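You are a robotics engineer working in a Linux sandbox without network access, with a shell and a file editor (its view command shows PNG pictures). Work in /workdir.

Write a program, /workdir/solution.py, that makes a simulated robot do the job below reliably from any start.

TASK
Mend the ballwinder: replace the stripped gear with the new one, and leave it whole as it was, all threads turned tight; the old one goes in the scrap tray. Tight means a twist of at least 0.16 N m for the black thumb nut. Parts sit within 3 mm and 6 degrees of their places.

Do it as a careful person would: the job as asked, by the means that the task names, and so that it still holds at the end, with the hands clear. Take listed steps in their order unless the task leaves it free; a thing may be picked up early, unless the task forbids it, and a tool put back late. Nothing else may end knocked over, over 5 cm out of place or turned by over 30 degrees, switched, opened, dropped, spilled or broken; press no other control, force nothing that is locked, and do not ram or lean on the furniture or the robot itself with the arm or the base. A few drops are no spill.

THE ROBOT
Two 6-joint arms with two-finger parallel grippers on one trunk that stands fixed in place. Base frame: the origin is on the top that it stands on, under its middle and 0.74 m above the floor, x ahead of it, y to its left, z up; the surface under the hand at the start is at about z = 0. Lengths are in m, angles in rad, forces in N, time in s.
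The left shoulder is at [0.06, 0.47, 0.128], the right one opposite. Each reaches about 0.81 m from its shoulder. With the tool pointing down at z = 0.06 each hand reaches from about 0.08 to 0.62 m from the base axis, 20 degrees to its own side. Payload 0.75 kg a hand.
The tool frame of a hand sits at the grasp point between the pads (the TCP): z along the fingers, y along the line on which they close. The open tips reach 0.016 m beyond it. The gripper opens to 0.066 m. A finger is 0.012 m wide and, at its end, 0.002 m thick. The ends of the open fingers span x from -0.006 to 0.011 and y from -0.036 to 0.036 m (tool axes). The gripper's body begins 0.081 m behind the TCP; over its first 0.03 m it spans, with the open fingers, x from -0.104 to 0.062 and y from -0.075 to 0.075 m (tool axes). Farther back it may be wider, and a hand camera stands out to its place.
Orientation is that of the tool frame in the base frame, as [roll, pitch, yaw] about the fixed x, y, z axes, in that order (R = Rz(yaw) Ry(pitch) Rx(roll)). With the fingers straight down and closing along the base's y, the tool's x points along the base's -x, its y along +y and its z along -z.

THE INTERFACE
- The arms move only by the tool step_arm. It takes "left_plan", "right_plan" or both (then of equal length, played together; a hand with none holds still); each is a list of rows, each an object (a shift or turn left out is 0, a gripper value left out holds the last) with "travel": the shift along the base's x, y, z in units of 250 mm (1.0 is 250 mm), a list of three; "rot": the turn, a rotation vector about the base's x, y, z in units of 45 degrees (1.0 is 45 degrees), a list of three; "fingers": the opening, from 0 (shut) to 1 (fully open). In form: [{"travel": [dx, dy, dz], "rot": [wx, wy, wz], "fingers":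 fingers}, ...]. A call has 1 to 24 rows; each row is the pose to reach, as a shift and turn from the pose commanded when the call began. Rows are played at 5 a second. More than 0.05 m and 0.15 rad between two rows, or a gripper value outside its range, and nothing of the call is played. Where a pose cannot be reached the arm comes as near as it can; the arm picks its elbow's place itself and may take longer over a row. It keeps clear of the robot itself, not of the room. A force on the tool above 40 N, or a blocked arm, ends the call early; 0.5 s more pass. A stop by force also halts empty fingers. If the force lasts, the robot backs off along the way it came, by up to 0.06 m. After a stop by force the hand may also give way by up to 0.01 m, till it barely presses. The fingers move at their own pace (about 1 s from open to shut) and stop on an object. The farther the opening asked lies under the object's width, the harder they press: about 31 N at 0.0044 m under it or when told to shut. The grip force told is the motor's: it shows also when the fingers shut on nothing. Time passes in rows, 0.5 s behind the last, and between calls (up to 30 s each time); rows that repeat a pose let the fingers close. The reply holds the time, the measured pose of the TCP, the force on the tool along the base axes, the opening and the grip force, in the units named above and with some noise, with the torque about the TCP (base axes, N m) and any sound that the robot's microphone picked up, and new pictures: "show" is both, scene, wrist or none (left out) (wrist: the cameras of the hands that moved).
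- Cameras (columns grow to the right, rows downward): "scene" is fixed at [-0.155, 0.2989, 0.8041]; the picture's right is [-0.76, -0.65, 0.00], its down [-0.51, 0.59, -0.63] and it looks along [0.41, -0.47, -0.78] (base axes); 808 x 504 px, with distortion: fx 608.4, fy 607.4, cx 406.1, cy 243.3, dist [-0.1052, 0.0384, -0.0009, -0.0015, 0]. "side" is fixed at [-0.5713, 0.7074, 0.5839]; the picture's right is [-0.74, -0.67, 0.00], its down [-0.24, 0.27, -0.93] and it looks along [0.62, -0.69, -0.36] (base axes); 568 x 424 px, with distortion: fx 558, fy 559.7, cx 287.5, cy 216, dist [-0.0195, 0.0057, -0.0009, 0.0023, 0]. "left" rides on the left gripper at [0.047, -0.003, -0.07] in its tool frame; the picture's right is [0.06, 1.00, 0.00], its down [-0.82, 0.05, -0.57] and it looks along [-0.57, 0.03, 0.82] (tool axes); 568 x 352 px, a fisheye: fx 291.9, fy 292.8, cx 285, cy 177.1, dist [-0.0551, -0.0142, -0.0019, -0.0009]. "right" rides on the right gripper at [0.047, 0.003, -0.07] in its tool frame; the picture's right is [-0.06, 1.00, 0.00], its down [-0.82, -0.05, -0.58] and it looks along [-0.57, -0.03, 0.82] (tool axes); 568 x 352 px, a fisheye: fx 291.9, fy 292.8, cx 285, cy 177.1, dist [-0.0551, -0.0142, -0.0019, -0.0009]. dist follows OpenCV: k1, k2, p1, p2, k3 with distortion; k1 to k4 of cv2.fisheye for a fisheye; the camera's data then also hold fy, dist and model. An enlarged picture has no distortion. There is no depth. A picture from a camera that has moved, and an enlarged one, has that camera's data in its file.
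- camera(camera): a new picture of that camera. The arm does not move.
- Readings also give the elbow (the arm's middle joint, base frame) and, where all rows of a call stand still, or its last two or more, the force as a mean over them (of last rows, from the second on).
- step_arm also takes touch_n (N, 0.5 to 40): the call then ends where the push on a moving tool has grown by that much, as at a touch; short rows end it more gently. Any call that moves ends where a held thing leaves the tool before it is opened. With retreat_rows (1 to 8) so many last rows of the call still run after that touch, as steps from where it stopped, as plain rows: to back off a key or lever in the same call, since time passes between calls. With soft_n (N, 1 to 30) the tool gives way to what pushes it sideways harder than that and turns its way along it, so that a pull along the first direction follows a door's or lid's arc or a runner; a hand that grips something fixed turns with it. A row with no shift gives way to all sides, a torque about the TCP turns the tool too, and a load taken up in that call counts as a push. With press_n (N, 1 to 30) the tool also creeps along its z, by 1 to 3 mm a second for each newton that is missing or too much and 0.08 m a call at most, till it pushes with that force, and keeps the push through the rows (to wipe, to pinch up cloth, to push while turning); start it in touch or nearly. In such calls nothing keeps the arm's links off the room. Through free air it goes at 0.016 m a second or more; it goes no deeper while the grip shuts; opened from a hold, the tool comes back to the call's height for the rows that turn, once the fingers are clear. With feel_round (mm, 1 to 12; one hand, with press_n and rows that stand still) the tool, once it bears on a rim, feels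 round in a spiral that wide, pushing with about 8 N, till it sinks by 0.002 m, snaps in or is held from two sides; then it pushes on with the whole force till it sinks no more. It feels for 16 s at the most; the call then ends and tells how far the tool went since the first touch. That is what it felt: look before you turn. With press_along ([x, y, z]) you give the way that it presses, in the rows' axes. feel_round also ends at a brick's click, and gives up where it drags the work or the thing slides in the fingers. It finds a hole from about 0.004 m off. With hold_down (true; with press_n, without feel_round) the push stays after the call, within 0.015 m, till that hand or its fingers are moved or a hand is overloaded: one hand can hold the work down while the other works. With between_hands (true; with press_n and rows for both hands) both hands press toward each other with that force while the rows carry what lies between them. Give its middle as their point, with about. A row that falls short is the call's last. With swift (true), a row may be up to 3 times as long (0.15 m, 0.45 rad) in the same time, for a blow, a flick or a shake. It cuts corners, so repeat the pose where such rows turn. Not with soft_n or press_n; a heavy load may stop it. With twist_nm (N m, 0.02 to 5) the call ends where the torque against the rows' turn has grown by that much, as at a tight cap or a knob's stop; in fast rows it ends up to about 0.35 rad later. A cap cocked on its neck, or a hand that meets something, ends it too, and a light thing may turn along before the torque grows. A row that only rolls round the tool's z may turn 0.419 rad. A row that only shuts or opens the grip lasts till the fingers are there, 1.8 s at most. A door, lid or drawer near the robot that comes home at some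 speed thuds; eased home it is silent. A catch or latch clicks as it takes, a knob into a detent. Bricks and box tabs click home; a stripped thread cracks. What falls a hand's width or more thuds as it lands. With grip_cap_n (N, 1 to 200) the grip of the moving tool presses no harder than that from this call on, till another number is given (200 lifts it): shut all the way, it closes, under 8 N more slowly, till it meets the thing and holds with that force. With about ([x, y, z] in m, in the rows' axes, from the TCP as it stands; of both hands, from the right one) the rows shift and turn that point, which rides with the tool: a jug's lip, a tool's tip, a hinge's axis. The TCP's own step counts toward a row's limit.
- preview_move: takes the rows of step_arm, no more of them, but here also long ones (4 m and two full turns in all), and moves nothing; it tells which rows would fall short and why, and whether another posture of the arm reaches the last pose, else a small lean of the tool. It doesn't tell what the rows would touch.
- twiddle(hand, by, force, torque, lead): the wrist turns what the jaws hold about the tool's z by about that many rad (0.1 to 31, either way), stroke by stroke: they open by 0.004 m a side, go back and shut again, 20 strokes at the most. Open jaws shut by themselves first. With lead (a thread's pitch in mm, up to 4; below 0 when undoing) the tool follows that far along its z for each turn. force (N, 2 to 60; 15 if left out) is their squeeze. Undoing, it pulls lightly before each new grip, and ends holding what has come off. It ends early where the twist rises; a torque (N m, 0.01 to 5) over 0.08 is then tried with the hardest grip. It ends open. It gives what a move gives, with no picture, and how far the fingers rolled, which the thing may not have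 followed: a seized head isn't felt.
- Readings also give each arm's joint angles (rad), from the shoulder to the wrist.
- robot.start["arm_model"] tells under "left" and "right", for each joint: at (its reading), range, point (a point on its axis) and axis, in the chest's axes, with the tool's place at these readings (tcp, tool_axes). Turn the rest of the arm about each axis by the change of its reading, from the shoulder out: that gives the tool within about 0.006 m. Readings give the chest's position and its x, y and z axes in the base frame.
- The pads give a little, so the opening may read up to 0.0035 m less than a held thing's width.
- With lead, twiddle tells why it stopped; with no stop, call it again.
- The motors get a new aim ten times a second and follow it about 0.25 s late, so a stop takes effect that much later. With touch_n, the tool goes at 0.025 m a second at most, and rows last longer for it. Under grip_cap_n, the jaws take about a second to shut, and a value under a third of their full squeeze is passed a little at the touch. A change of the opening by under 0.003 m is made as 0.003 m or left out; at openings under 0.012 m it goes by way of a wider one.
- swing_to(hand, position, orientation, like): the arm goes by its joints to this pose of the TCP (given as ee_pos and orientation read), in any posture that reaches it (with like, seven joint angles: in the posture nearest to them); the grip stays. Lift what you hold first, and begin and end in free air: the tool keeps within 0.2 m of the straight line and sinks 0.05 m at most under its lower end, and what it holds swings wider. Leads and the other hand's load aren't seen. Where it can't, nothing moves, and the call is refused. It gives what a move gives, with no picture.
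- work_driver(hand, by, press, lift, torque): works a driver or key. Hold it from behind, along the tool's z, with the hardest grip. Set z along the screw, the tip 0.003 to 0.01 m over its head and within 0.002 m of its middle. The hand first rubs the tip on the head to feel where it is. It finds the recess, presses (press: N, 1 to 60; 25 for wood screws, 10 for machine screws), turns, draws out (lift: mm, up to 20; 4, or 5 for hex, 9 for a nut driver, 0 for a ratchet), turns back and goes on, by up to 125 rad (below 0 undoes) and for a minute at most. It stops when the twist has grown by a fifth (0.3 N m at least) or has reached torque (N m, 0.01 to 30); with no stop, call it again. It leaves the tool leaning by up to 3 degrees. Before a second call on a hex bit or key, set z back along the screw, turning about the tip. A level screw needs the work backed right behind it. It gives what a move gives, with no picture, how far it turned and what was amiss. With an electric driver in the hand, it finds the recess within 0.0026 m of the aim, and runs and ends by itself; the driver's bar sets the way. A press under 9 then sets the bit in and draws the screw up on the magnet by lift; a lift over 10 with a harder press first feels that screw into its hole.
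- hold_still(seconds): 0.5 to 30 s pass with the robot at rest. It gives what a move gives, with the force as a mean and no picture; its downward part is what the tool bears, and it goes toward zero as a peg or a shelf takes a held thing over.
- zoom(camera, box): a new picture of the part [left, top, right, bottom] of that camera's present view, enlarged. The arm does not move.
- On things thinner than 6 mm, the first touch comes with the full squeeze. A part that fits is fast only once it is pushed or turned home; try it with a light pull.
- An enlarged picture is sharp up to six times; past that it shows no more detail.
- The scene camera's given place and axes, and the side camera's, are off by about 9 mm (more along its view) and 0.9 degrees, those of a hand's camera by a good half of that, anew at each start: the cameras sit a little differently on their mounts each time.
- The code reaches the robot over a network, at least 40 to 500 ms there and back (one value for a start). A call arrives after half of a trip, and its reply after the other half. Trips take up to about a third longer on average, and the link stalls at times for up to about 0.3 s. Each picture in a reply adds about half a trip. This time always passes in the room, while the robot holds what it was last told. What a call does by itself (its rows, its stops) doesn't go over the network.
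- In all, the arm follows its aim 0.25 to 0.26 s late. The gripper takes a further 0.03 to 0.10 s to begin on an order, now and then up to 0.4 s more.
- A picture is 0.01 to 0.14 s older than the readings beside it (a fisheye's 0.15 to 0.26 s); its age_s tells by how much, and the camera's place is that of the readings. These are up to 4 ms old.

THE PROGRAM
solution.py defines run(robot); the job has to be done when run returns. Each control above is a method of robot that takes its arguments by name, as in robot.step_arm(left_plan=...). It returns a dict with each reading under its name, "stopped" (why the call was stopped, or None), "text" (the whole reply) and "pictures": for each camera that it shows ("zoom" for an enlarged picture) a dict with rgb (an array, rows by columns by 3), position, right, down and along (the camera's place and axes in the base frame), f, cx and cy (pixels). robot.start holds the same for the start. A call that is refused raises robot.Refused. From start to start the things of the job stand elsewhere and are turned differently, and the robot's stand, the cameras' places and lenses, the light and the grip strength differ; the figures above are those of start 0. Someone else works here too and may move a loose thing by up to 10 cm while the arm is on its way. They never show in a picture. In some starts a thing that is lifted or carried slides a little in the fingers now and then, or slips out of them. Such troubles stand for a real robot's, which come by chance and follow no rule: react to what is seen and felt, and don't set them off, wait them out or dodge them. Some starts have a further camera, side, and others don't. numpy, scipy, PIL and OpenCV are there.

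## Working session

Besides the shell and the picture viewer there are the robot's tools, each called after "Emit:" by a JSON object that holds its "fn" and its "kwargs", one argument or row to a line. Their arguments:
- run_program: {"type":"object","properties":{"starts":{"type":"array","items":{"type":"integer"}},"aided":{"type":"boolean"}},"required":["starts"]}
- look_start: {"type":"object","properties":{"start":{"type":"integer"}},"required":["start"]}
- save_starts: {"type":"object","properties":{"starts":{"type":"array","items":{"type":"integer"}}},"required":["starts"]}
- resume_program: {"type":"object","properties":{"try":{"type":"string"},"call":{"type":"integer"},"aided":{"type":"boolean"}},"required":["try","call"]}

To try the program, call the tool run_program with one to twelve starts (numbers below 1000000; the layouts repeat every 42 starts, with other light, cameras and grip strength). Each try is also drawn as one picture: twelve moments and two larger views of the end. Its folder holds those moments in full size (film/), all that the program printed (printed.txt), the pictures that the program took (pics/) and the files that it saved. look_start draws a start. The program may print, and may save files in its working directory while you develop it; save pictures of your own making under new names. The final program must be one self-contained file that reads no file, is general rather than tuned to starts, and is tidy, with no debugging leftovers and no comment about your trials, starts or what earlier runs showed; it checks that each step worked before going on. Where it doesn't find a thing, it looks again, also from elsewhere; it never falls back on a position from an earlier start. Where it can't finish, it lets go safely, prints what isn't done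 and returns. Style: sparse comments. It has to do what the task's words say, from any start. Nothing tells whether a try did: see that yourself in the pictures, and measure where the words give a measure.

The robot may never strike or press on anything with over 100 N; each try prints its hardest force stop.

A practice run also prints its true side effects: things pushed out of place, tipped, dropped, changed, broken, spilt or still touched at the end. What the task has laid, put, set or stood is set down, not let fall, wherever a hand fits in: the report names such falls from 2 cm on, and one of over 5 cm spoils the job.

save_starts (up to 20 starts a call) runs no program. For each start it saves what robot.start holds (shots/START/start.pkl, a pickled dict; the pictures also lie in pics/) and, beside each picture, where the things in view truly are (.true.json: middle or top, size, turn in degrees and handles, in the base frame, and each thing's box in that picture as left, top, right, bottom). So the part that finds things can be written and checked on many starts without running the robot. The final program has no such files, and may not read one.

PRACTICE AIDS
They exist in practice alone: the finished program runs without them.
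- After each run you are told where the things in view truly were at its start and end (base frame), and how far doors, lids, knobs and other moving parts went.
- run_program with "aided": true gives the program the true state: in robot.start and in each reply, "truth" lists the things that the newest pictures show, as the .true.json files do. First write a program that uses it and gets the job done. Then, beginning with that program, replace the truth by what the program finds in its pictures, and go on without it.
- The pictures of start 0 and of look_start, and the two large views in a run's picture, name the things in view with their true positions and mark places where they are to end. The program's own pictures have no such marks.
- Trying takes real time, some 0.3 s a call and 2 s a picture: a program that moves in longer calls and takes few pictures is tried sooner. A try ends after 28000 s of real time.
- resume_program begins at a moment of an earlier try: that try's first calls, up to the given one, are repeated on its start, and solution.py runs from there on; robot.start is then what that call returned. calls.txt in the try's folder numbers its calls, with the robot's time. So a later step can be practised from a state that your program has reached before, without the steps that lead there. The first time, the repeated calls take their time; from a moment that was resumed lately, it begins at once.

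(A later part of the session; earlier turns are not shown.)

```bash
cd /workdir && cat src/a_geom.py src/b_*.py
```

```text
from itertools import chain

import cv2
import numpy as np
from scipy.linalg import block_diag
from scipy.spatial import ConvexHull
from scipy.spatial.transform import Rotation

MM = 1e-3
DEG = np.pi / 180


# ---------------------------------------------------------------- poses

def pose(p=(0, 0, 0), w=(0, 0, 0)):
    T = np.eye(4)
    T[:3, :3] = cv2.Rodrigues(np.array(w, float))[0]
    T[:3, 3] = p
    return T


def inv(T):
    U = np.eye(4)
    U[:3, :3] = T[:3, :3].T
    U[:3, 3] = -T[:3, :3].T @ T[:3, 3]
    return U


def apply(T, P):
    return np.asarray(P) @ T[:3, :3].T + T[:3, 3]


def rotvec(R):
    return Rotation.from_matrix(R[:3, :3]).as_rotvec()


def gap(A, B):
    """Shift and turn, in outer axes, that lead from pose A to pose B."""
    return np.r_[B[:3, 3] - A[:3, 3], rotvec(B[:3, :3] @ A[:3, :3].T)]


def moved(T, d):
    U = pose(T[:3, 3] + d[:3], d[3:])
    U[:3, :3] = U[:3, :3] @ T[:3, :3]
    return U


def raised(T, dz):
    return pose((0, 0, dz)) @ T


def flat(x, y, z=0.0, yaw=0.0):
    return pose((x, y, z), (0, 0, yaw))


def down(p, yaw, lean=0.0):
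    """Tool pose with the fingers down, leaning toward yaw, where the camera looks too."""
    return flat(*p, yaw) @ pose(w=(0, np.pi - lean, 0))


def yaw_of(T):
    return np.arctan2(T[1, 0], T[0, 0])


def heading(T):
    return np.arctan2(-T[0, 1], T[1, 1])


def tilt_of(T):
    return np.arccos(np.clip(T[2, 2], -1, 1))


def spins(count):
    return [flat(0, 0, 0, 2 * np.pi * i / count) for i in range(count)]


def wrap(a, period=2 * np.pi):
    return (a + period / 2) % period - period / 2


def norm(v):
    return float(np.linalg.norm(v))


def sigmas(mm, degrees):
    return np.r_[np.broadcast_to(mm, 3) * MM, np.broadcast_to(degrees, 3) * DEG]
from a_geom import *  # BUILD


# ---------------------------------------------------------------- pictures

class View:
    """A picture with its lens; points are given in the camera's frame."""

    def __init__(self, picture):
        self.rgb = picture["rgb"].astype(np.float32)
        self.f = np.array([picture["f"], picture.get("fy") or picture["f"]])
        self.centre = np.array([picture["cx"], picture["cy"]])
        self.dist = picture.get("dist")
        self.fisheye = picture.get("model") == "fisheye"
        self.stated = pose(picture["position"],
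                           rotvec(np.c_[picture["right"], picture["down"], picture["along"]]))
        lit = np.ones(self.rgb.shape[:2], np.uint8)
        if self.fisheye:
            v, u = np.indices(lit.shape)
            lit[np.hypot(u - self.centre[0], v - self.centre[1]) > 0.49 * lit.shape[1]] = 0
        lit = cv2.erode(lit, np.ones((5, 5), np.uint8), borderValue=0)
        self.maps = {"lit": lit.astype(np.float32)}

    def project(self, P):
        x, y, z = np.moveaxis(np.asarray(P, float), -1, 0)
        if self.fisheye:
            r = np.hypot(x, y) + 1e-12
            t = np.minimum(np.arctan2(r, z), 1.35)
            scale = t * np.polyval([*self.dist[::-1], 1], t * t) / r
            x, y = x * scale, y * scale
        else:
            z = np.maximum(z, 0.3 * np.hypot(x, y) + 1e-6)
            x, y = x / z, y / z
            if self.dist is not None:
                k1, k2, p1, p2, k3 = self.dist
                r2 = np.minimum(x * x + y * y, 1.2)
                scale = np.polyval([k3, k2, k1, 1], r2)
                x, y = (x * scale + 2 * p1 * x * y + p2 * (r2 + 2 * x * x),
                        y * scale + 2 * p2 * x * y + p1 * (r2 + 2 * y * y))
        return np.stack([x, y], -1) * self.f + self.centre

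    def map(self, name):
        if name not in self.maps:
            self.maps[name] = TONES[name](self).astype(np.float32)
        return self.maps[name]

    def edge_distances(self):
        """Distance to the nearest edge, for each of eight edge directions."""
        if "edges" not in self.maps:
            root = cv2.GaussianBlur(np.sqrt(self.rgb + 10), (0, 0), 0.9)
            gx, gy = (cv2.Sobel(root, cv2.CV_32F, *d) * 25 for d in ((1, 0), (0, 1)))
            channel = (gx * gx + gy * gy).argmax(-1)[..., None]
            gx, gy = (np.take_along_axis(g, channel, -1)[..., 0] for g in (gx, gy))
            edge = cv2.Canny(gx.astype(np.int16), gy.astype(np.int16), 30, 60, L2gradient=True) * self.maps["lit"] > 0
            angle = np.arctan2(gy, gx)
            self.maps["edges"] = np.array([
                cv2.distanceTransform(np.uint8(~edge | (abs(wrap(angle - k * np.pi / 8, np.pi)) > 0.4)),
                                      cv2.DIST_L2, 3) for k in range(8)])
        return self.maps["edges"]

    def sample(self, name, uv):
        return sample(self.map(name), uv)

    def shows(self, uv):
        return self.sample("lit", uv) > 0.99


def sample(image, uv):
    count = uv[..., 0].size
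    grid = np.zeros((-(-count // 1000) * 1000 or 1000, 2), np.float32)
    grid[:count] = uv.reshape(-1, 2)
    out = cv2.remap(image, grid.reshape(-1, 1000, 2), None, cv2.INTER_LINEAR, borderMode=cv2.BORDER_REPLICATE)
    return out.reshape(len(grid), -1)[:count].reshape(uv.shape[:-1] + image.shape[2:])


def ramp(x, zero, one):
    return np.clip((x - zero) / (one - zero), 0, 1)


def ratio(view, i, j):
    return view.map("log")[..., i] - view.map("log")[..., j]


def warmth(view):
    """Whether red outweighs green about as much as on the table's wood, whatever the colour cast."""
    warm = ratio(view, 0, 1)
    wood = (abs(warm - 0.38) < 0.18) & (abs(ratio(view, 1, 2) - warm) < 0.3) & (view.map("tone")[..., 0] > 70)
    return ramp(warm - np.percentile(np.r_[warm[wood], 0.35], 75), -0.19, -0.13)


def lightness(view):
    """Logarithm of each channel against the green of the table's wood."""
    wood = view.map("wood") > 0.5
    return view.map("log") - np.median(view.map("log")[wood | ~wood.any(), 1])


TONES = {
    "tone": lambda v: cv2.GaussianBlur(v.rgb, (0, 0), 0.7),
    "log": lambda v: np.log(v.map("tone") + 8),
    "dark": lambda v: -np.log(v.map("tone").max(-1) + 15),
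    "red": lambda v: ramp(ratio(v, 0, 1) - ratio(v, 1, 2), 0.45, 0.7),
    "yellow": lambda v: ramp(ratio(v, 1, 2) - ratio(v, 0, 1), 0.45, 0.75) * ramp(ratio(v, 0, 1), 0.0, 0.1),
    "green": lambda v: ramp(ratio(v, 1, 0), 0.0, 0.2) * ramp(ratio(v, 1, 2), -0.25, -0.1),
    "blue": lambda v: ramp(ratio(v, 2, 0), 0.25, 0.5) * ramp(ratio(v, 2, 1), 0.1, 0.3),
    "warm": warmth,
    "wood": lambda v: v.map("warm") * (1 - v.map("red")) * (1 - v.map("yellow")),
    "plain": lambda v: (1 - v.map("warm")) * (1 - v.map("green")) * (1 - v.map("blue")),
    "pale": lambda v: v.map("plain") * ramp(lightness(v)[..., 1], -0.3, 0.1),
    "dim": lambda v: ramp(lightness(v).max(-1), 0.05, -0.35) * (1 - v.map("green")) * (1 - v.map("blue")),
    "black": lambda v: np.maximum(v.map("dim"), v.map("plain")),  # it may glare
}


# ---------------------------------------------------------------- shapes

class Shape:
    """Convex solids and their edges; sizes are given in mm."""

    def __init__(self, step=1.5):
        self.step = step
        self.points, self.tangents = np.zeros((0, 3)), np.zeros((0, 3))
        self.solids, self.drums = [], []

    def add(self, P, tangent):
        self.points = np.r_[self.points, P * MM]
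        self.tangents = np.r_[self.tangents, np.broadcast_to(tangent, P.shape)]
        return self

    def spread(self, length):
        n = max(int(length / self.step + 0.37), 2)
        return (np.arange(n)[:, None] + 0.5) / n

    def line(self, *corners):
        for a, b in zip(np.array(corners[:-1], float), np.array(corners[1:], float)):
            self.add(a + (b - a) * self.spread(norm(b - a)), (b - a) / norm(b - a))
        return self

    def ring(self, z, r, x=0, y=0):
        t = 2 * np.pi * self.spread(max(2 * np.pi * r, 24 * self.step))
        return self.add(np.c_[x + r * np.cos(t), y + r * np.sin(t), z + 0 * t],
                        np.c_[-np.sin(t), np.cos(t), 0 * t])

    def solid(self, corners):
        corners = np.array(corners, float) * MM
        planes = np.unique(ConvexHull(corners).equations.round(6), axis=0)
        self.solids.append((corners, planes))
        return self

    def box(self, x0, x1, y0, y1, z0, z1):
        loop = [(x0, y0), (x1, y0), (x1, y1), (x0, y1), (x0, y0)]
        for z in (z0, z1):
            self.line(*[(*c, z) for c in loop])
        for c in loop[:4]:
            self.line((*c, z0), (*c, z1))
        return self.solid([(*c, z) for c in loop[:4] for z in (z0, z1)])

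    def drum(self, z0, z1, r0, r1=None, x=0, y=0, rims=(0, 1)):
        ends = (z0, r0), (z1, r1 or r0)
        for i in rims:
            self.ring(*ends[i], x, y)
        t = self.spread(z1 - z0)
        self.drums.append((np.array([x, y]) * MM, (ends[0] + np.subtract(*ends[::-1]) * t) * MM,
                           (ends[1][1] - r0) / (z1 - z0)))
        turn = np.arange(20) * np.pi / 10
        return self.solid([(x + r * np.cos(a), y + r * np.sin(a), z) for z, r in ends for a in turn])

    def edges(self, eye):
        """Edge points and their directions, with the drums' outlines as seen from eye."""
        points, tangents = [self.points], [self.tangents]
        for centre, zr, slope in self.drums:
            d = eye[:2] - centre
            cosine = (zr[0, 1] + slope * (eye[2] - zr[0, 0])) / (norm(d) + 1e-9)
            if abs(cosine) < 0.95:
                for a in np.arctan2(d[1], d[0]) + np.array([-1, 1]) * np.arccos(cosine):
                    u = np.array([np.cos(a), np.sin(a)])
                    points.append(np.c_[centre + zr[:, 1:] * u, zr[:, 0]])
                    tangents.append(np.tile([*slope * u, 1], (len(zr), 1)))
        return np.vstack(points), np.vstack(tangents)

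    def hides(self, eye, P, grow):
        hidden = np.zeros(len(P), bool)
        for _, planes in self.solids:
            start = planes[:, :3] @ eye + planes[:, 3] - grow
            rate = (P - eye) @ planes[:, :3].T + 1e-15
            t = -start / rate
            enter = np.where(rate < 0, t, 0).max(1, initial=0)
            hidden |= enter < np.where(rate > 0, t, 1).min(1, initial=1)
        return hidden


def visible_edges(shape, T, screens):
    """The edges of a shape at T (camera frame) that neither it nor the screens hide."""
    eye = inv(T)[:3, 3]
    P, D = shape.edges(eye)
    seen = ~shape.hides(eye, P, -0.15 * MM)
    P, D = P[seen], D[seen]
    for screen, S, grow in screens:
        S = inv(S)
        seen = ~screen.hides(S[:3, 3], apply(S @ T, P), grow)
        P, D = P[seen], D[seen]
    return P, D


def edge_pixels(view, T, P, D):
    uv = view.project(apply(T, P))
    along = view.project(apply(T, P + 0.2 * MM * D)) - uv
    along /= np.linalg.norm(along, axis=-1, keepdims=True) + 1e-12
    return uv, along[..., ::-1] * (1, -1)


def find_edges(view, uv, normal, reach, least=0.35):
    """Offset along each normal to the best edge within reach, and its weight."""
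    steps = np.arange(-reach - 1.5, reach + 1.6, 0.5)
    across = uv[:, None] + steps[:, None] * normal[:, None]
    side = normal[:, None, ::-1] * (1, -1)
    profile = sum(view.sample("tone", across + k * side) for k in (-1, 0, 1)) / 3
    profile /= 2 * np.sqrt(profile.mean((1, 2), keepdims=True) + 10)
    g = np.linalg.norm(profile[:, 4:] - profile[:, :-4], axis=-1) * view.shows(across[:, 2:-2])
    before, here, after = g[:, :-2], g[:, 1:-1], g[:, 2:]
    offsets = steps[3:-3]
    peaks = np.where((here >= before) & (here > after) & (here > least), here, 0)
    best = (np.sqrt(peaks) * np.exp(-(offsets / reach) ** 2)).argmax(1)
    a, b, c, peak = (m[np.arange(len(uv)), best] for m in (before, here, after, peaks))
    fine = np.clip(0.25 * (a - c) / np.minimum(a - 2 * b + c, -1e-6), -0.25, 0.25)
    return offsets[best] + fine, np.clip(peak / (4 * least), 0, 1)


def firmness(sigma):
    return np.linalg.inv(sigma) if np.ndim(sigma) == 2 else np.diag(np.array(sigma, float) ** -2)


def seek(view, layout, sigma, screens=()):
    """Random search, ever finer, for the place where the shapes' edges meet the picture's."""
    rng = np.random.default_rng(0)
    x = np.zeros(len(sigma))
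    items = layout(x)
    nudged = [layout(x + d) for d in np.eye(len(x)) * 1e-5]
    found = []
    for i, (shape, T) in enumerate(items):
        P, D = visible_edges(shape, T, [*screens, *[(s, S, 0.0) for s, S in items[:i] + items[i + 1:]]])
        uv, normal = edge_pixels(view, T, P, D)
        J = np.stack([view.project(apply(n[i][1], P)) - uv for n in nudged], -1) * 1e5
        seen = view.shows(uv)
        found.append((uv[seen], normal[seen], J[seen]))
    uv, normal, J = (np.concatenate(m) for m in zip(*found))
    if len(uv) < 10:
        return x
    way = np.round(np.arctan2(normal[:, 1], normal[:, 0]) * 8 / np.pi).astype(int) % 8
    share = np.bincount(way)[way] ** -0.7
    used = rng.choice(len(uv), min(len(uv), 300), False, share / share.sum())
    uv, way, J = uv[used], way[used], J[used].reshape(-1, len(x))
    distances, prior, motion = view.edge_distances(), firmness(sigma), J.T @ J / len(uv)
    limit = np.array(distances.shape[:0:-1]) - 1
    spread = np.sqrt(np.trace(np.linalg.solve(prior, motion)))
    best = np.zeros((1, len(x)))
    for stage, scale in enumerate(np.geomspace(max(spread / 2.5, 1.5), 0.5, 7)):
        cover = np.linalg.inv(prior + motion / scale ** 2 if stage else prior / 1.5)
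        tries = rng.multivariate_normal(0 * x, cover, 800 if stage else 2500, check_valid="ignore")
        tries = np.r_[best, tries + best[np.arange(len(tries)) % len(best)]]
        at = np.clip(np.rint(uv + (tries @ J.T).reshape(len(tries), -1, 2)), 0, limit).astype(int)
        cost = np.minimum(distances[way, at[..., 1], at[..., 0]] / (1.5 * scale + 1.5), 1).mean(1)
        cost += 0.002 * ((tries @ prior) * tries).sum(1)
        best = tries[cost.argsort()[:max(60 >> stage, 8)]]
    return best[0]


def fit(views, layout, x, sigma, screens=(), reaches=(4, 3, 2, 2)):
    """Fit x so that the shapes of layout(x) lie on the pictures' edges.

    Gives x, its covariance, and the share of edge points matched in the worst direction.
    """
    x = np.array(x, float)
    prior = firmness(sigma)
    for reach in reaches:
        items = layout(x)
        nudged = [layout(x + d) for d in np.eye(len(x)) * 1e-5]
        rows = [np.zeros((0, len(x) + 4))]
        for i, (shape, T) in enumerate(items):
            others = [(s, S, 0.0) for s, S in items[:i] + items[i + 1:]]
            all_P, all_D = visible_edges(shape, T, [*screens, *others])
            for view in views:
                uv, normal = edge_pixels(view, T, all_P, all_D)
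                seen = view.shows(uv)
                if seen.any():
                    P, uv, normal = all_P[seen], uv[seen], normal[seen]
                    J = [((view.project(apply(n[i][1], P)) - uv) * normal).sum(1) * 1e5 for n in nudged]
                    offset, weight = find_edges(view, uv, normal, reach)
                    rows.append(np.c_[np.transpose(J), offset, weight, normal])
        rows = np.vstack(rows)
        J, offset, weight, normal = rows[:, :-4], rows[:, -4], rows[:, -3], rows[:, -2:]
        step = np.zeros(len(x))
        for scale in np.geomspace(reach, max(reach / 5, 0.5), 6):
            w = 0.25 * weight / (1 + ((offset - J @ step) / scale) ** 2) ** 2
            H = J.T @ (J * w[:, None]) + prior
            step = np.linalg.solve(H, J.T @ (w * offset) - prior @ x)
        x += step
    matched = normal[(weight > 0) & (abs(offset - J @ step) < 1.25)]
    shares = np.linalg.eigvals(np.linalg.solve(normal.T @ normal + np.eye(2), matched.T @ matched))
    return x, np.linalg.inv(H), shares.real.min()


def outline(view, items, size=None, origin=(0, 0)):
    mask = np.zeros(size or view.rgb.shape[:2], np.uint8)
    for shape, T, *_ in items:
        for corners, _ in shape.solids:
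            uv = view.project(apply(T, corners)) - origin
            cv2.fillConvexPoly(mask, cv2.convexHull(np.int32(uv * 16)), 1, shift=4)
    return mask


def grown(mask, pixels):
    return cv2.dilate(mask, cv2.getStructuringElement(cv2.MORPH_ELLIPSE, (2 * pixels + 1,) * 2))


CELL = 4 * MM
GRID = np.moveaxis(np.mgrid[-0.2:0.6:CELL, -0.52:0.52:CELL, 0:1][..., 0], 0, -1)


def cell_of(P):
    return tuple(np.clip(np.rint((P - GRID[0, 0])[..., k] / CELL), 0, GRID.shape[k] - 1).astype(int) for k in (0, 1))


class Sight:
    """Pictures from one place, and the shapes that stand in their way."""

    def __init__(self, views, camera, screens=()):
        self.views, self.view, self.camera, self.screens = views, views[0], camera, list(screens)

    def pixels(self, P):
        return self.view.project(apply(inv(self.camera), P))

    def hiding(self, parts):
        return self.screens + [(p.shape, inv(self.camera) @ p.pose, 0.0) for p in parts]

    def open_pixels(self, parts=()):
        return self.view.map("lit") * (1 - grown(outline(self.view, self.hiding(parts)), 2))

    def plan(self, tone):
        """A tone as it lies on the table."""
        return sample(self.view.map(tone) * self.open_pixels(), self.pixels(GRID))

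    def share(self, tone, part, T, others=()):
        """How much of the part's outline at T has this tone; a sliver of it counts for little."""
        whole = outline(self.view, [(part.shape, inv(self.camera) @ T)])
        seen = whole * self.open_pixels([p for p in others if p.pose[2, 3] > T[2, 3] + 3 * MM])
        return (seen * self.view.map(tone)).sum() / max(seen.sum() + 30, 0.3 * whole.sum())

    def spot(self, part, rests, others, near=None, within=1.0):
        """Poses at which the part's outline encloses its colour, best first, with their contrast."""
        known = self.open_pixels(others)
        image = (self.view.map(part.tone) - 0.5 * self.view.map("wood")) * known
        middle = np.mean([apply(T, part.middle) for T in rests], 0) * (0, 0, 1)
        plan = sample(image, self.pixels(GRID + middle))
        scale = part.width / CELL / 3
        blobs = cv2.GaussianBlur(plan, (0, 0), scale) - cv2.GaussianBlur(plan, (0, 0), 2.5 * scale)
        blobs *= cv2.GaussianBlur(np.maximum(plan, 0), (0, 0), scale)
        if near is not None:
            blobs *= np.linalg.norm(GRID[..., :2] - near[:2], axis=-1) < within
        blobs *= blobs == grown(blobs, int(3 * scale))
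        found = []
        for cell in np.argsort(-blobs, None)[:min(6, (blobs > 0.02).sum())]:
            seed = GRID.reshape(-1, 3)[cell]
            tries = [pose((seed - apply(T, part.middle)) * (1, 1, 0)) @ T for T in rests]
            tries = sorted((self.slide(part, T, image, known) for T in tries), key=lambda m: -m[0])
            found += [self.slide(part, T, image, known) for _, T in tries[:4]]
        return sorted(found, key=lambda m: -m[0])

    def slide(self, part, T, image, known):
        uv = self.pixels(apply(T, part.corners))
        low, span = np.int32(uv.min(0)), np.int32(np.ptp(uv, axis=0)) + 2
        rim, reach = int(2 + 0.15 * span.min()), int(0.6 * span.max())
        if span.max() > 600:
            return 0.0, T
        inside = outline(self.view, [(part.shape, inv(self.camera) @ T)], tuple(span[::-1] + 2 * rim), low - rim)
        shift = np.c_[np.eye(2), rim + reach - low]
        crops = [cv2.warpAffine(m, shift, (span + 2 * (rim + reach)).tolist()) for m in (image, known)]
        contrast = 0
        for sign, mask in ((1, inside), (-1, grown(inside, rim) - inside)):
            total, seen = (cv2.matchTemplate(m, np.float32(mask / max(mask.sum(), 1)), cv2.TM_CCORR) for m in crops)
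            contrast += sign * total / np.maximum(seen, 0.7)
        _, best, _, at = cv2.minMaxLoc(contrast)
        here, *beside = self.pixels(apply(T, part.middle) + np.eye(3, k=-1) * MM)
        step = np.linalg.lstsq(np.transpose(beside - here), np.subtract(at, reach), rcond=None)[0] * MM
        return best, pose((*step, 0)) @ T

    def match(self, part, T, sigma, others, frame=None):
        """Refine a pose on the part's edges; sigma is in the axes of frame. Gives the score and the pose."""
        frame = T if frame is None else frame
        to_camera, local, screens = inv(self.camera) @ frame, inv(frame) @ T, self.hiding(others)
        layout = lambda x: [(part.shape, to_camera @ pose(x[:3], x[3:]) @ local)]
        x, _, score = fit(self.views, layout, seek(self.view, layout, sigma, screens), sigma, screens)
        return score, frame @ pose(x[:3], x[3:]) @ local
```

```bash
cd /workdir && cat src/c_*.py src/d_hand.py
```

```text
from b_view import *  # BUILD


def disc(z0, z1, r, x=0, y=0):
    return [(x + r * np.cos(a), y + r * np.sin(a), z) for z in (z0, z1) for a in np.arange(20) * np.pi / 10]


def fingers(opening):
    shape = Shape(1.0)
    for side in (1, -1):
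        flip = np.array([1, side, 1])
        root = np.array([0, opening / MM / 2, 0])
        shape.line(*(root + [(14.95, 14.83, -14.05), (9.05, 1.56, 15.95), (9.05, -0.02, 15.95),
                             (-0.72, -0.15, 15.6), (-22.89, 6.07, -44.4)]) * flip)
        shape.solid((root + [(9.05, 0, 15.95), (9.05, 1.5, 15.95), (-0.7, -0.1, 15.6), (-0.7, 1.5, 15.6),
                             (22.7, 32.3, -54), (22.7, 7.3, -54), (-26.3, 7.2, -54), (-26.3, 32, -54)]) * flip)
        shape.solid((root + [(x, y, z) for x in (12, 28) for y in (6, 26) for z in (-38, -62)]) * flip)
    return shape


def robot_shape():
    """The trunk's pole and the feet of the arms."""
    shape = Shape().solid(disc(0, 60, 47)).solid(disc(60, 100, 37)).solid(disc(90, 91, 22) + disc(600, 601, 22, -143))
    for y in (-470, 470):
        shape.solid(disc(0, 20, 110, 60, y) + disc(20, 130, 60, 60, y)).solid(disc(0, 45, 65, -90, y))
    return shape


def find_mount(views, opening, stated):
    """The hand camera's true pose in the tool frame, from the outline of the fingers."""
    shape, view = fingers(opening), views[0]
    P, D = shape.points[::3], shape.tangents[::3]
    inward = 5 * edge_pixels(view, inv(stated), P, D)[1] * np.sign(P[:, 1:2])
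    shifts = np.mgrid[-18:19:2, -16:17:2, -24:25:3].reshape(3, -1).T * MM
    uv = view.project(apply(inv(stated), P - shifts[:, None]))
    contrast = np.clip(view.sample("dark", uv + inward) - view.sample("dark", uv - inward), -0.7, 0.7)
    x, _, score = fit(views, lambda x: [(shape, inv(moved(stated, x)))],
                      np.r_[shifts[contrast.mean(1).argmax()], 0, 0, 0],
                      [6 * MM] * 3 + [0.35 * DEG] * 3, reaches=(10, 6, 4, 2, 2))
    return moved(stated, x) if score > 0.6 else None


# ---------------------------------------------------------------- parts

class Part:
    """A thing whose origin is on its axis at its foot, and which rides on a parent: a hand, the winder or none.

    In mm: home is its seat on the winder (along, up), tips the height of the fingertips on it, entry the height
    over the seat at which it meets its pins, and handle where it is held when it has fallen over.
    tilts are the ways it can lie on the table, in degrees about x and y, the upright one first.
    """

    def __init__(self, name, tone, shape, width=0, home=(0, 0), tips=0, entry=0, handle=(0, 0, 0),
                 tilts=((0, 0),), headings=None):
        self.name, self.tone, self.shape, self.tilts, self.headings = name, tone, shape, tilts, headings
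        self.width, self.tips, self.entry, self.handle = width * MM, tips * MM, entry * MM, np.array(handle) * MM
        self.home = flat(home[0] * MM, 0, home[1] * MM)
        self.corners = np.vstack([corners for corners, _ in shape.solids])
        self.middle = (self.corners.min(0) + self.corners.max(0)) / 2
        self.dots = np.r_[self.corners[::3], shape.points[::8]]
        self.parent, self.local = None, None
        self.lost = self.fast = False
        self.parked = True

    @property
    def pose(self):
        return self.parent.pose @ self.local if self.parent else self.local

    @property
    def centre(self):
        return apply(self.pose, self.middle)

    @property
    def top(self):
        return apply(self.pose, self.corners)[:, 2].max()

    def place(self, T, parent):
        self.parent, self.local = parent, inv(parent.pose) @ T if parent else T

    def lying(self, T):
        """The pose turned like T in which the part rests on the table at the origin."""
        return pose(-np.r_[apply(T, self.middle)[:2], apply(T, self.corners)[:, 2].min()]) @ T

    def rests(self, tilt):
        T = self.lying(pose(w=np.r_[tilt, 0] * DEG))
        count = 48 if np.ptp(self.corners[:, 0]) > 0.2 else 24
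        return [turn @ T for turn in spins(count if self.headings or tilt[0] % 180 else 1)]


class Winder:
    def __init__(self, belief):
        self.belief, self.block = belief, belief.add([10 * MM, 10 * MM, 2 * DEG])

    @property
    def pose(self):
        x, y, yaw = self.belief.mean[self.block]
        return flat(x, y, 0, yaw)


def base_shape():
    shape = Shape(2).box(-118, 118, -46, 46, 0, 3.2).box(-116.3, 116.3, -44.5, 44.5, 3.2, 16.6)
    for x in (-100, 100):
        shape.drum(17, 39, 7.8, x=x).drum(39, 57, 2.8, x=x, rims=(1,))
    return shape.solid(disc(17, 47, 4, 9)).ring(47, 3, 9)


def train_shape():
    shape = Shape()
    for x, top, r in ((-47, 28, 38), (-47, 63, 4.5), (41, 28, 14), (41, 63, 3.5)):
        shape.solid(disc(17, top, r, x))
    return shape


def gear_shape():
    shape = Shape(1).drum(10, 20, 9, rims=(1,)).ring(0, 4.3).ring(20, 4.3).solid(disc(0, 10, 21))
    for turn in range(0, 360, 18):
        for z in (0, 10):
            shape.line(*[(r * np.cos((turn + a) * DEG), r * np.sin((turn + a) * DEG), z)
                         for a, r in ((-6.7, 17.5), (-1.9, 22), (1.9, 22), (6.7, 17.5))])
    return shape


def bridge_shape():
    shape = Shape().box(-114, 114, -14, 14, 0, 6)
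    for x, r in ((-100, 3.55), (-47, 6.5), (9, 4.65), (41, 5.6), (100, 3.55)):
        shape.ring(6, r, x)
    return shape


def crank_shape():
    shape = Shape(1).drum(0, 20.4, 9.9).drum(20.7, 46.3, 8.3, y=-44)
    for x in (-7, 7):
        shape.line((x, -7, 20.7), (x, -50, 20.7)).line((x, -7, 16), (x, -50, 16))
    return shape.solid([(x, y, z) for x in (-7, 7) for y in (0, -25, -50) for z in (16, 20.7)])


def make_parts():
    cone = Shape().drum(0, 13, 19.2, rims=(0,)).drum(13, 18, 24.2).drum(18, 89, 16.2, 12.7, rims=(1,))
    nut = dict(shape=Shape(1).drum(0, 3.6, 7, rims=(0,)).drum(3.6, 14.6, 12.2).ring(0, 3.25).ring(14.6, 3.25),
               width=23, tips=3.5, entry=12, handle=(0, 0, 9), tilts=[(0, 0), (90, 0), (180, 0)])
    gear = dict(shape=gear_shape(), width=38, home=(9, 18), tips=3, entry=29, handle=(0, 0, 5),
                tilts=[(0, 0), (90, 0), (138, 0), (180, 0)])
    return [Part("base", "green", base_shape(), 92, headings=[0]),
            Part("gear train", "black", train_shape()),
            Part("tray", "blue", Shape(3).box(-60, 60, -45, 45, 0, 25), 90, headings=[0]),
            Part("cone", "pale", cone, 26, (41, 49), 66, 14, (0, 0, 52), [(0, 0), (100, 0)]),
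            Part("crank", "red", crank_shape(), 19, (-47, 49), 4, 14, (0, -44, 36),
                 [(22, 0), (0, 90), (0, -90), (-145, 0)], [-90]),
            Part("nut by the crank", "black", home=(-100, 45), **nut),
            Part("nut by the cone", "black", home=(100, 45), **nut),
            Part("bridge", "pale", bridge_shape(), 27, (0, 39), 0.5, 24, headings=[0, 180]),
            Part("stripped gear", "yellow", **gear),
            Part("new gear", "pale", **gear)]
from c_shapes import *  # BUILD


# ---------------------------------------------------------------- one arm

JOINTS = [0, 1, 3, 4, 5, 6]
PLAY = np.array([2.5, 11.0, 5.0, 1.5, 4.0, 2.5]) * 1e-3
STIFFNESS = np.array([60, 280, 240, 100, 200, 50.0])
SAG = 0.04
OPEN = 66 * MM
TIP = 16 * MM
PAD = 2.5 * MM
PITCH = 1 * MM
TOUCH = 8
HAND = 18
FALLEN = 40 * DEG
CLOSE_UP = [150, 0, 420, 270]
ROBOT = robot_shape()


class Trouble(Exception):
    pass


class Belief:
    """A Kalman filter over the arms' errors and the winder's place."""

    def __init__(self):
        self.mean, self.cover = np.zeros(0), np.zeros((0, 0))

    def add(self, sigma):
        block = slice(len(self.mean), len(self.mean) + len(sigma))
        self.mean = np.pad(self.mean, (0, len(sigma)))
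        self.cover = np.pad(self.cover, (0, len(sigma)))
        self.loosen(block, sigma)
        return block

    def loosen(self, block, sigma, keep=1.0):
        self.mean[block] *= keep
        self.cover[block] *= keep
        self.cover[:, block] *= keep
        self.cover[block, block] += np.diag(np.square(sigma))

    def learn(self, B, shift, cover):
        before = B @ self.cover @ B.T
        gain = self.cover @ B.T @ np.linalg.inv(before)
        share = (np.eye(len(B)) - cover @ np.linalg.inv(before))[:, :6] * sigmas(0.3, 0.15)
        self.mean += gain @ shift
        self.cover -= gain @ (before - cover - share @ share.T) @ gain.T


class Hand:
    """An arm whose true pose is its reading plus an error learnt from its camera."""

    def __init__(self, robot, name, belief):
        self.robot, self.name, self.belief = robot, name, belief
        model, chest = robot.start["arm_model"][name], np.array(robot.start["chest position"])
        self.zero, self.limits, self.axes = (np.array(model[k])[JOINTS] for k in ("at", "range", "axis"))
        self.pivots = np.array(model["point"])[JOINTS] + chest
        self.tool = pose(model["tcp"] + chest, rotvec(np.transpose(model["tool_axes"])))
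        self.shoulder = self.pivots[1]
        self.snapped = False
        self.take(robot.start)
        self.mount = self.stated_mount = inv(self.reading) @ View(robot.start["pictures"][name]).stated
        self.slack = np.zeros(6)
        self.steady = belief.add(np.r_[[2 * DEG] * 6, [0.06] * 2, sigmas(0.5, 0.3), sigmas(6, 1.5)])
        self.passing = belief.add(sigmas(1, 0.3))
        self.seen_at = self.reading
        self.held = None

    def forward(self, q):
        T, columns = np.eye(4), []
        for axis, pivot, turn in zip(self.axes, self.pivots, q - self.zero):
            columns.append((T[:3, :3] @ axis, apply(T, pivot)))
            T = T @ pose(pivot, axis * turn) @ pose(-pivot)
        T = T @ self.tool
        axes, pivots = np.transpose(columns, (1, 0, 2))
        return T, np.c_[np.cross(axes, T[:3, 3] - pivots), axes].T

    def joints_for(self, T, q):
        for _ in range(30):
            here, J = self.forward(q)
            miss = gap(here, T)
            if norm(miss) < 1e-6:
                break
            step = np.linalg.solve(J.T @ J + 1e-5 * np.eye(6), J.T @ miss)
            q = q + step / max(1, abs(step).max() / 0.4)
        return q

    def reaches(self, poses):
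        q = self.q
        for T in poses:
            q = self.joints_for(T, np.r_[q[:5], self.roll(T) * np.sign(self.shoulder[1])])
            within = (q > self.limits[:, 0] + 0.05) & (q < self.limits[:, 1] - 0.05)
            if not within[:5].all() or norm(gap(self.forward(q)[0], T)) > MM:
                return False
        return True

    def take(self, reply):
        self.reply = reply
        get = lambda key: np.array(reply[f"{self.name}_{key}"])
        self.reading = pose(get("ee_pos"), Rotation.from_euler("xyz", get("orientation")).as_rotvec())
        self.q = self.joints_for(self.reading, get("joint angles")[JOINTS])
        self.opening, self.squeeze = float(get("opening")), float(get("finger_force"))
        self.force, self.torque = get("force"), get("wrist_torque")
        self.snapped |= "snap" in str(reply.get("heard"))

    def error_basis(self, q):
        T, J = self.forward(q)
        sag = [J[:, 1] * (norm(T[:2, 3] - self.shoulder[:2]) - 0.4), J[:, 2] * (abs(J[2, 2]) - 0.28)]
        B = np.zeros((6, len(self.belief.mean)))
        B[:, self.steady] = np.c_[J, np.transpose(sag), np.kron(np.eye(2), T[:3, :3]), np.eye(6)]
        B[:, self.passing] = np.eye(6)
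        return B

    @property
    def pose(self):
        return moved(self.reading, self.error_basis(self.q) @ self.belief.mean)

    def forget(self):
        """The passing part of the error fades with the way gone since the last picture."""
        way = gap(self.seen_at, self.reading)
        keep = 0.95 * np.exp(-norm(way[:3]) / 0.15 - norm(way[3:]) / 1.5)
        self.belief.loosen(self.passing, sigmas(1.5, 0.4) * np.sqrt(1 - keep ** 2), keep)
        self.seen_at = self.reading

    def sight(self):
        self.take(self.robot.hold_still(seconds=0.5))
        self.forget()
        views = [View(self.robot.camera(camera=self.name)["pictures"][self.name]),
                 View(self.robot.zoom(camera=self.name, box=CLOSE_UP)["pictures"]["zoom"])]
        camera = self.pose @ self.mount
        return Sight(views, camera, [(fingers(self.opening), inv(self.mount), 1.5 * MM), (ROBOT, inv(camera), 0)])

    def bearing(self, p):
        return np.arctan2(p[1] - self.shoulder[1], p[0] - self.shoulder[0])

    def roll(self, T):
        return wrap(heading(T) - self.bearing(T[:3, 3]))

    def strain(self, T):
        return 0.003 * abs(self.roll(T)) + (abs(self.roll(T)) > 2.9)

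    def reach(self, T):
        return norm(T[:2, 3] - self.shoulder[:2])

    def balls(self, opening):
        """Balls (x, y, z, r) in the tool frame that cover the hand (the first HAND of them) and its load."""
        finger = [(4, 2, 9, 7), (2, 6, -6, 11), (0, 12, -26, 18), (-2, 18, -52, 26)]
        balls = [(x, side * (y + opening / MM / 2), z, r) for x, y, z, r in finger for side in (1, -1)]
        balls += [(0, y, -94, 27) for y in (-55, -28, 0, 28, 55)]
        balls += [(-7, 0, -135, 36), (0, 0, -195, 36), (-55, 0, -125, 20), (-90, 0, -118, 28), (51, 0, -79, 17)]
        load = apply(self.held.local, self.held.dots) if self.held else np.zeros((0, 3))
        return np.r_[np.array(balls) * MM, np.pad(load, ((0, 0), (0, 1)))]

    def play(self, steps, opening=None, **options):
        """Run rows given as shifts and turns; tells whether they ran to their end."""
        rows = [{"travel": (d[:3] / 0.25).tolist(), "rot": (d[3:] / (45 * DEG)).tolist()} for d in np.array(steps, float)]
        for row, width in zip(rows, np.broadcast_to(opening, len(rows))) if opening is not None else ():
            row["fingers"] = float(np.clip(width / OPEN, 0, 1))
        aim = self.q + self.slack
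        aim = self.joints_for(moved(self.forward(aim)[0], steps[-1]), aim)
        self.take(self.robot.step_arm(**{self.name + "_plan": rows}, **options))
        self.slack = np.clip(wrap(aim - self.q), -PLAY, PLAY)
        if self.held and self.opening < self.held.width / 2:
            part, self.held = self.held, None
            part.place(part.pose, None)
            part.lost = True
            raise Trouble(f"the {part.name} slipped out of the fingers")
        return not self.reply["stopped"]

    def way_to(self, T):
        """The change of command that brings the hand to T, taking up the joints' play."""
        q = self.joints_for(moved(self.reading, gap(self.pose, T)), self.q)
        q = self.joints_for(moved(T, -self.error_basis(q) @ self.belief.mean), q)
        urge = np.clip((q - self.q) / 0.004, -1, 1)
        slack = self.slack + abs(urge) * (np.sign(urge) * PLAY - self.slack)
        return gap(self.forward(self.q + self.slack)[0], self.forward(q + slack)[0])

    def go(self, T, speed=0.12, opening=None, **options):
        way = self.way_to(T)
        n = int(max(norm(way[:3]) / speed * 5, norm(way[3:]) / 0.13)) + 1
        if n > 23:
            return (self.go(moved(self.pose, gap(self.pose, T) / 2), speed, opening, **options)
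                    and self.go(T, speed, opening, **options))
        shares = np.arange(1, n + 1) / n if n < 3 else np.r_[(np.arange(n) + 0.6) / n, 1]
        return self.play(np.outer(shares, way), opening, **options)

    def settle(self, T, across=0.6 * MM, height=1.2 * MM, turn=0.6 * DEG, tries=12):
        for _ in range(tries):
            miss = gap(self.pose, T)
            if norm(miss[:2]) < across and abs(miss[2]) < height and norm(miss[3:]) < turn:
                return True
            if not self.go(T if norm(miss[:3]) > 3 * MM else moved(self.pose, 0.7 * miss), 0.05) or self.force[2] > TOUCH:
                break
        return False

    def relax(self):
        self.play([gap(self.forward(self.q + self.slack)[0], self.forward(self.q)[0])])

    def open(self, opening):
        self.held = None
        self.play(np.zeros((2, 6)), opening, grip_cap_n=200)

    def shut(self, force=200):
        self.play(np.zeros((2, 6)), 0, grip_cap_n=force)

    def push(self, newtons):
        """Make the resting tool push down harder by this much, without drifting sideways."""
        J = self.forward(self.q)[1]
        return self.play([J @ (J[2] * -newtons / STIFFNESS)])

    def press(self, newtons, till_snap=False):
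        for _ in range(14 if till_snap else 8):
            if abs(newtons - self.force[2]) < 3 or (till_snap and self.snapped):
                break
            self.push(np.clip((newtons - self.force[2]) / 2, -12, 5))

    def ease(self):
        if not -8 < self.force[2] < 4:
            self.press(1)

    def spin(self, turns, opening=None, **options):
        """Roll through these angles about the middle of the pads, following a thread."""
        axis = -self.reading[:3, 2] - SAG * (self.reading[:3, 3] - self.shoulder) * (1, 1, 0)
        steps = np.outer(turns, np.r_[0, 0, PITCH / (2 * np.pi), axis])
        return self.play(steps, opening, about=(self.pose[:3, 0] * PAD).tolist(), swift=True, **options)
```

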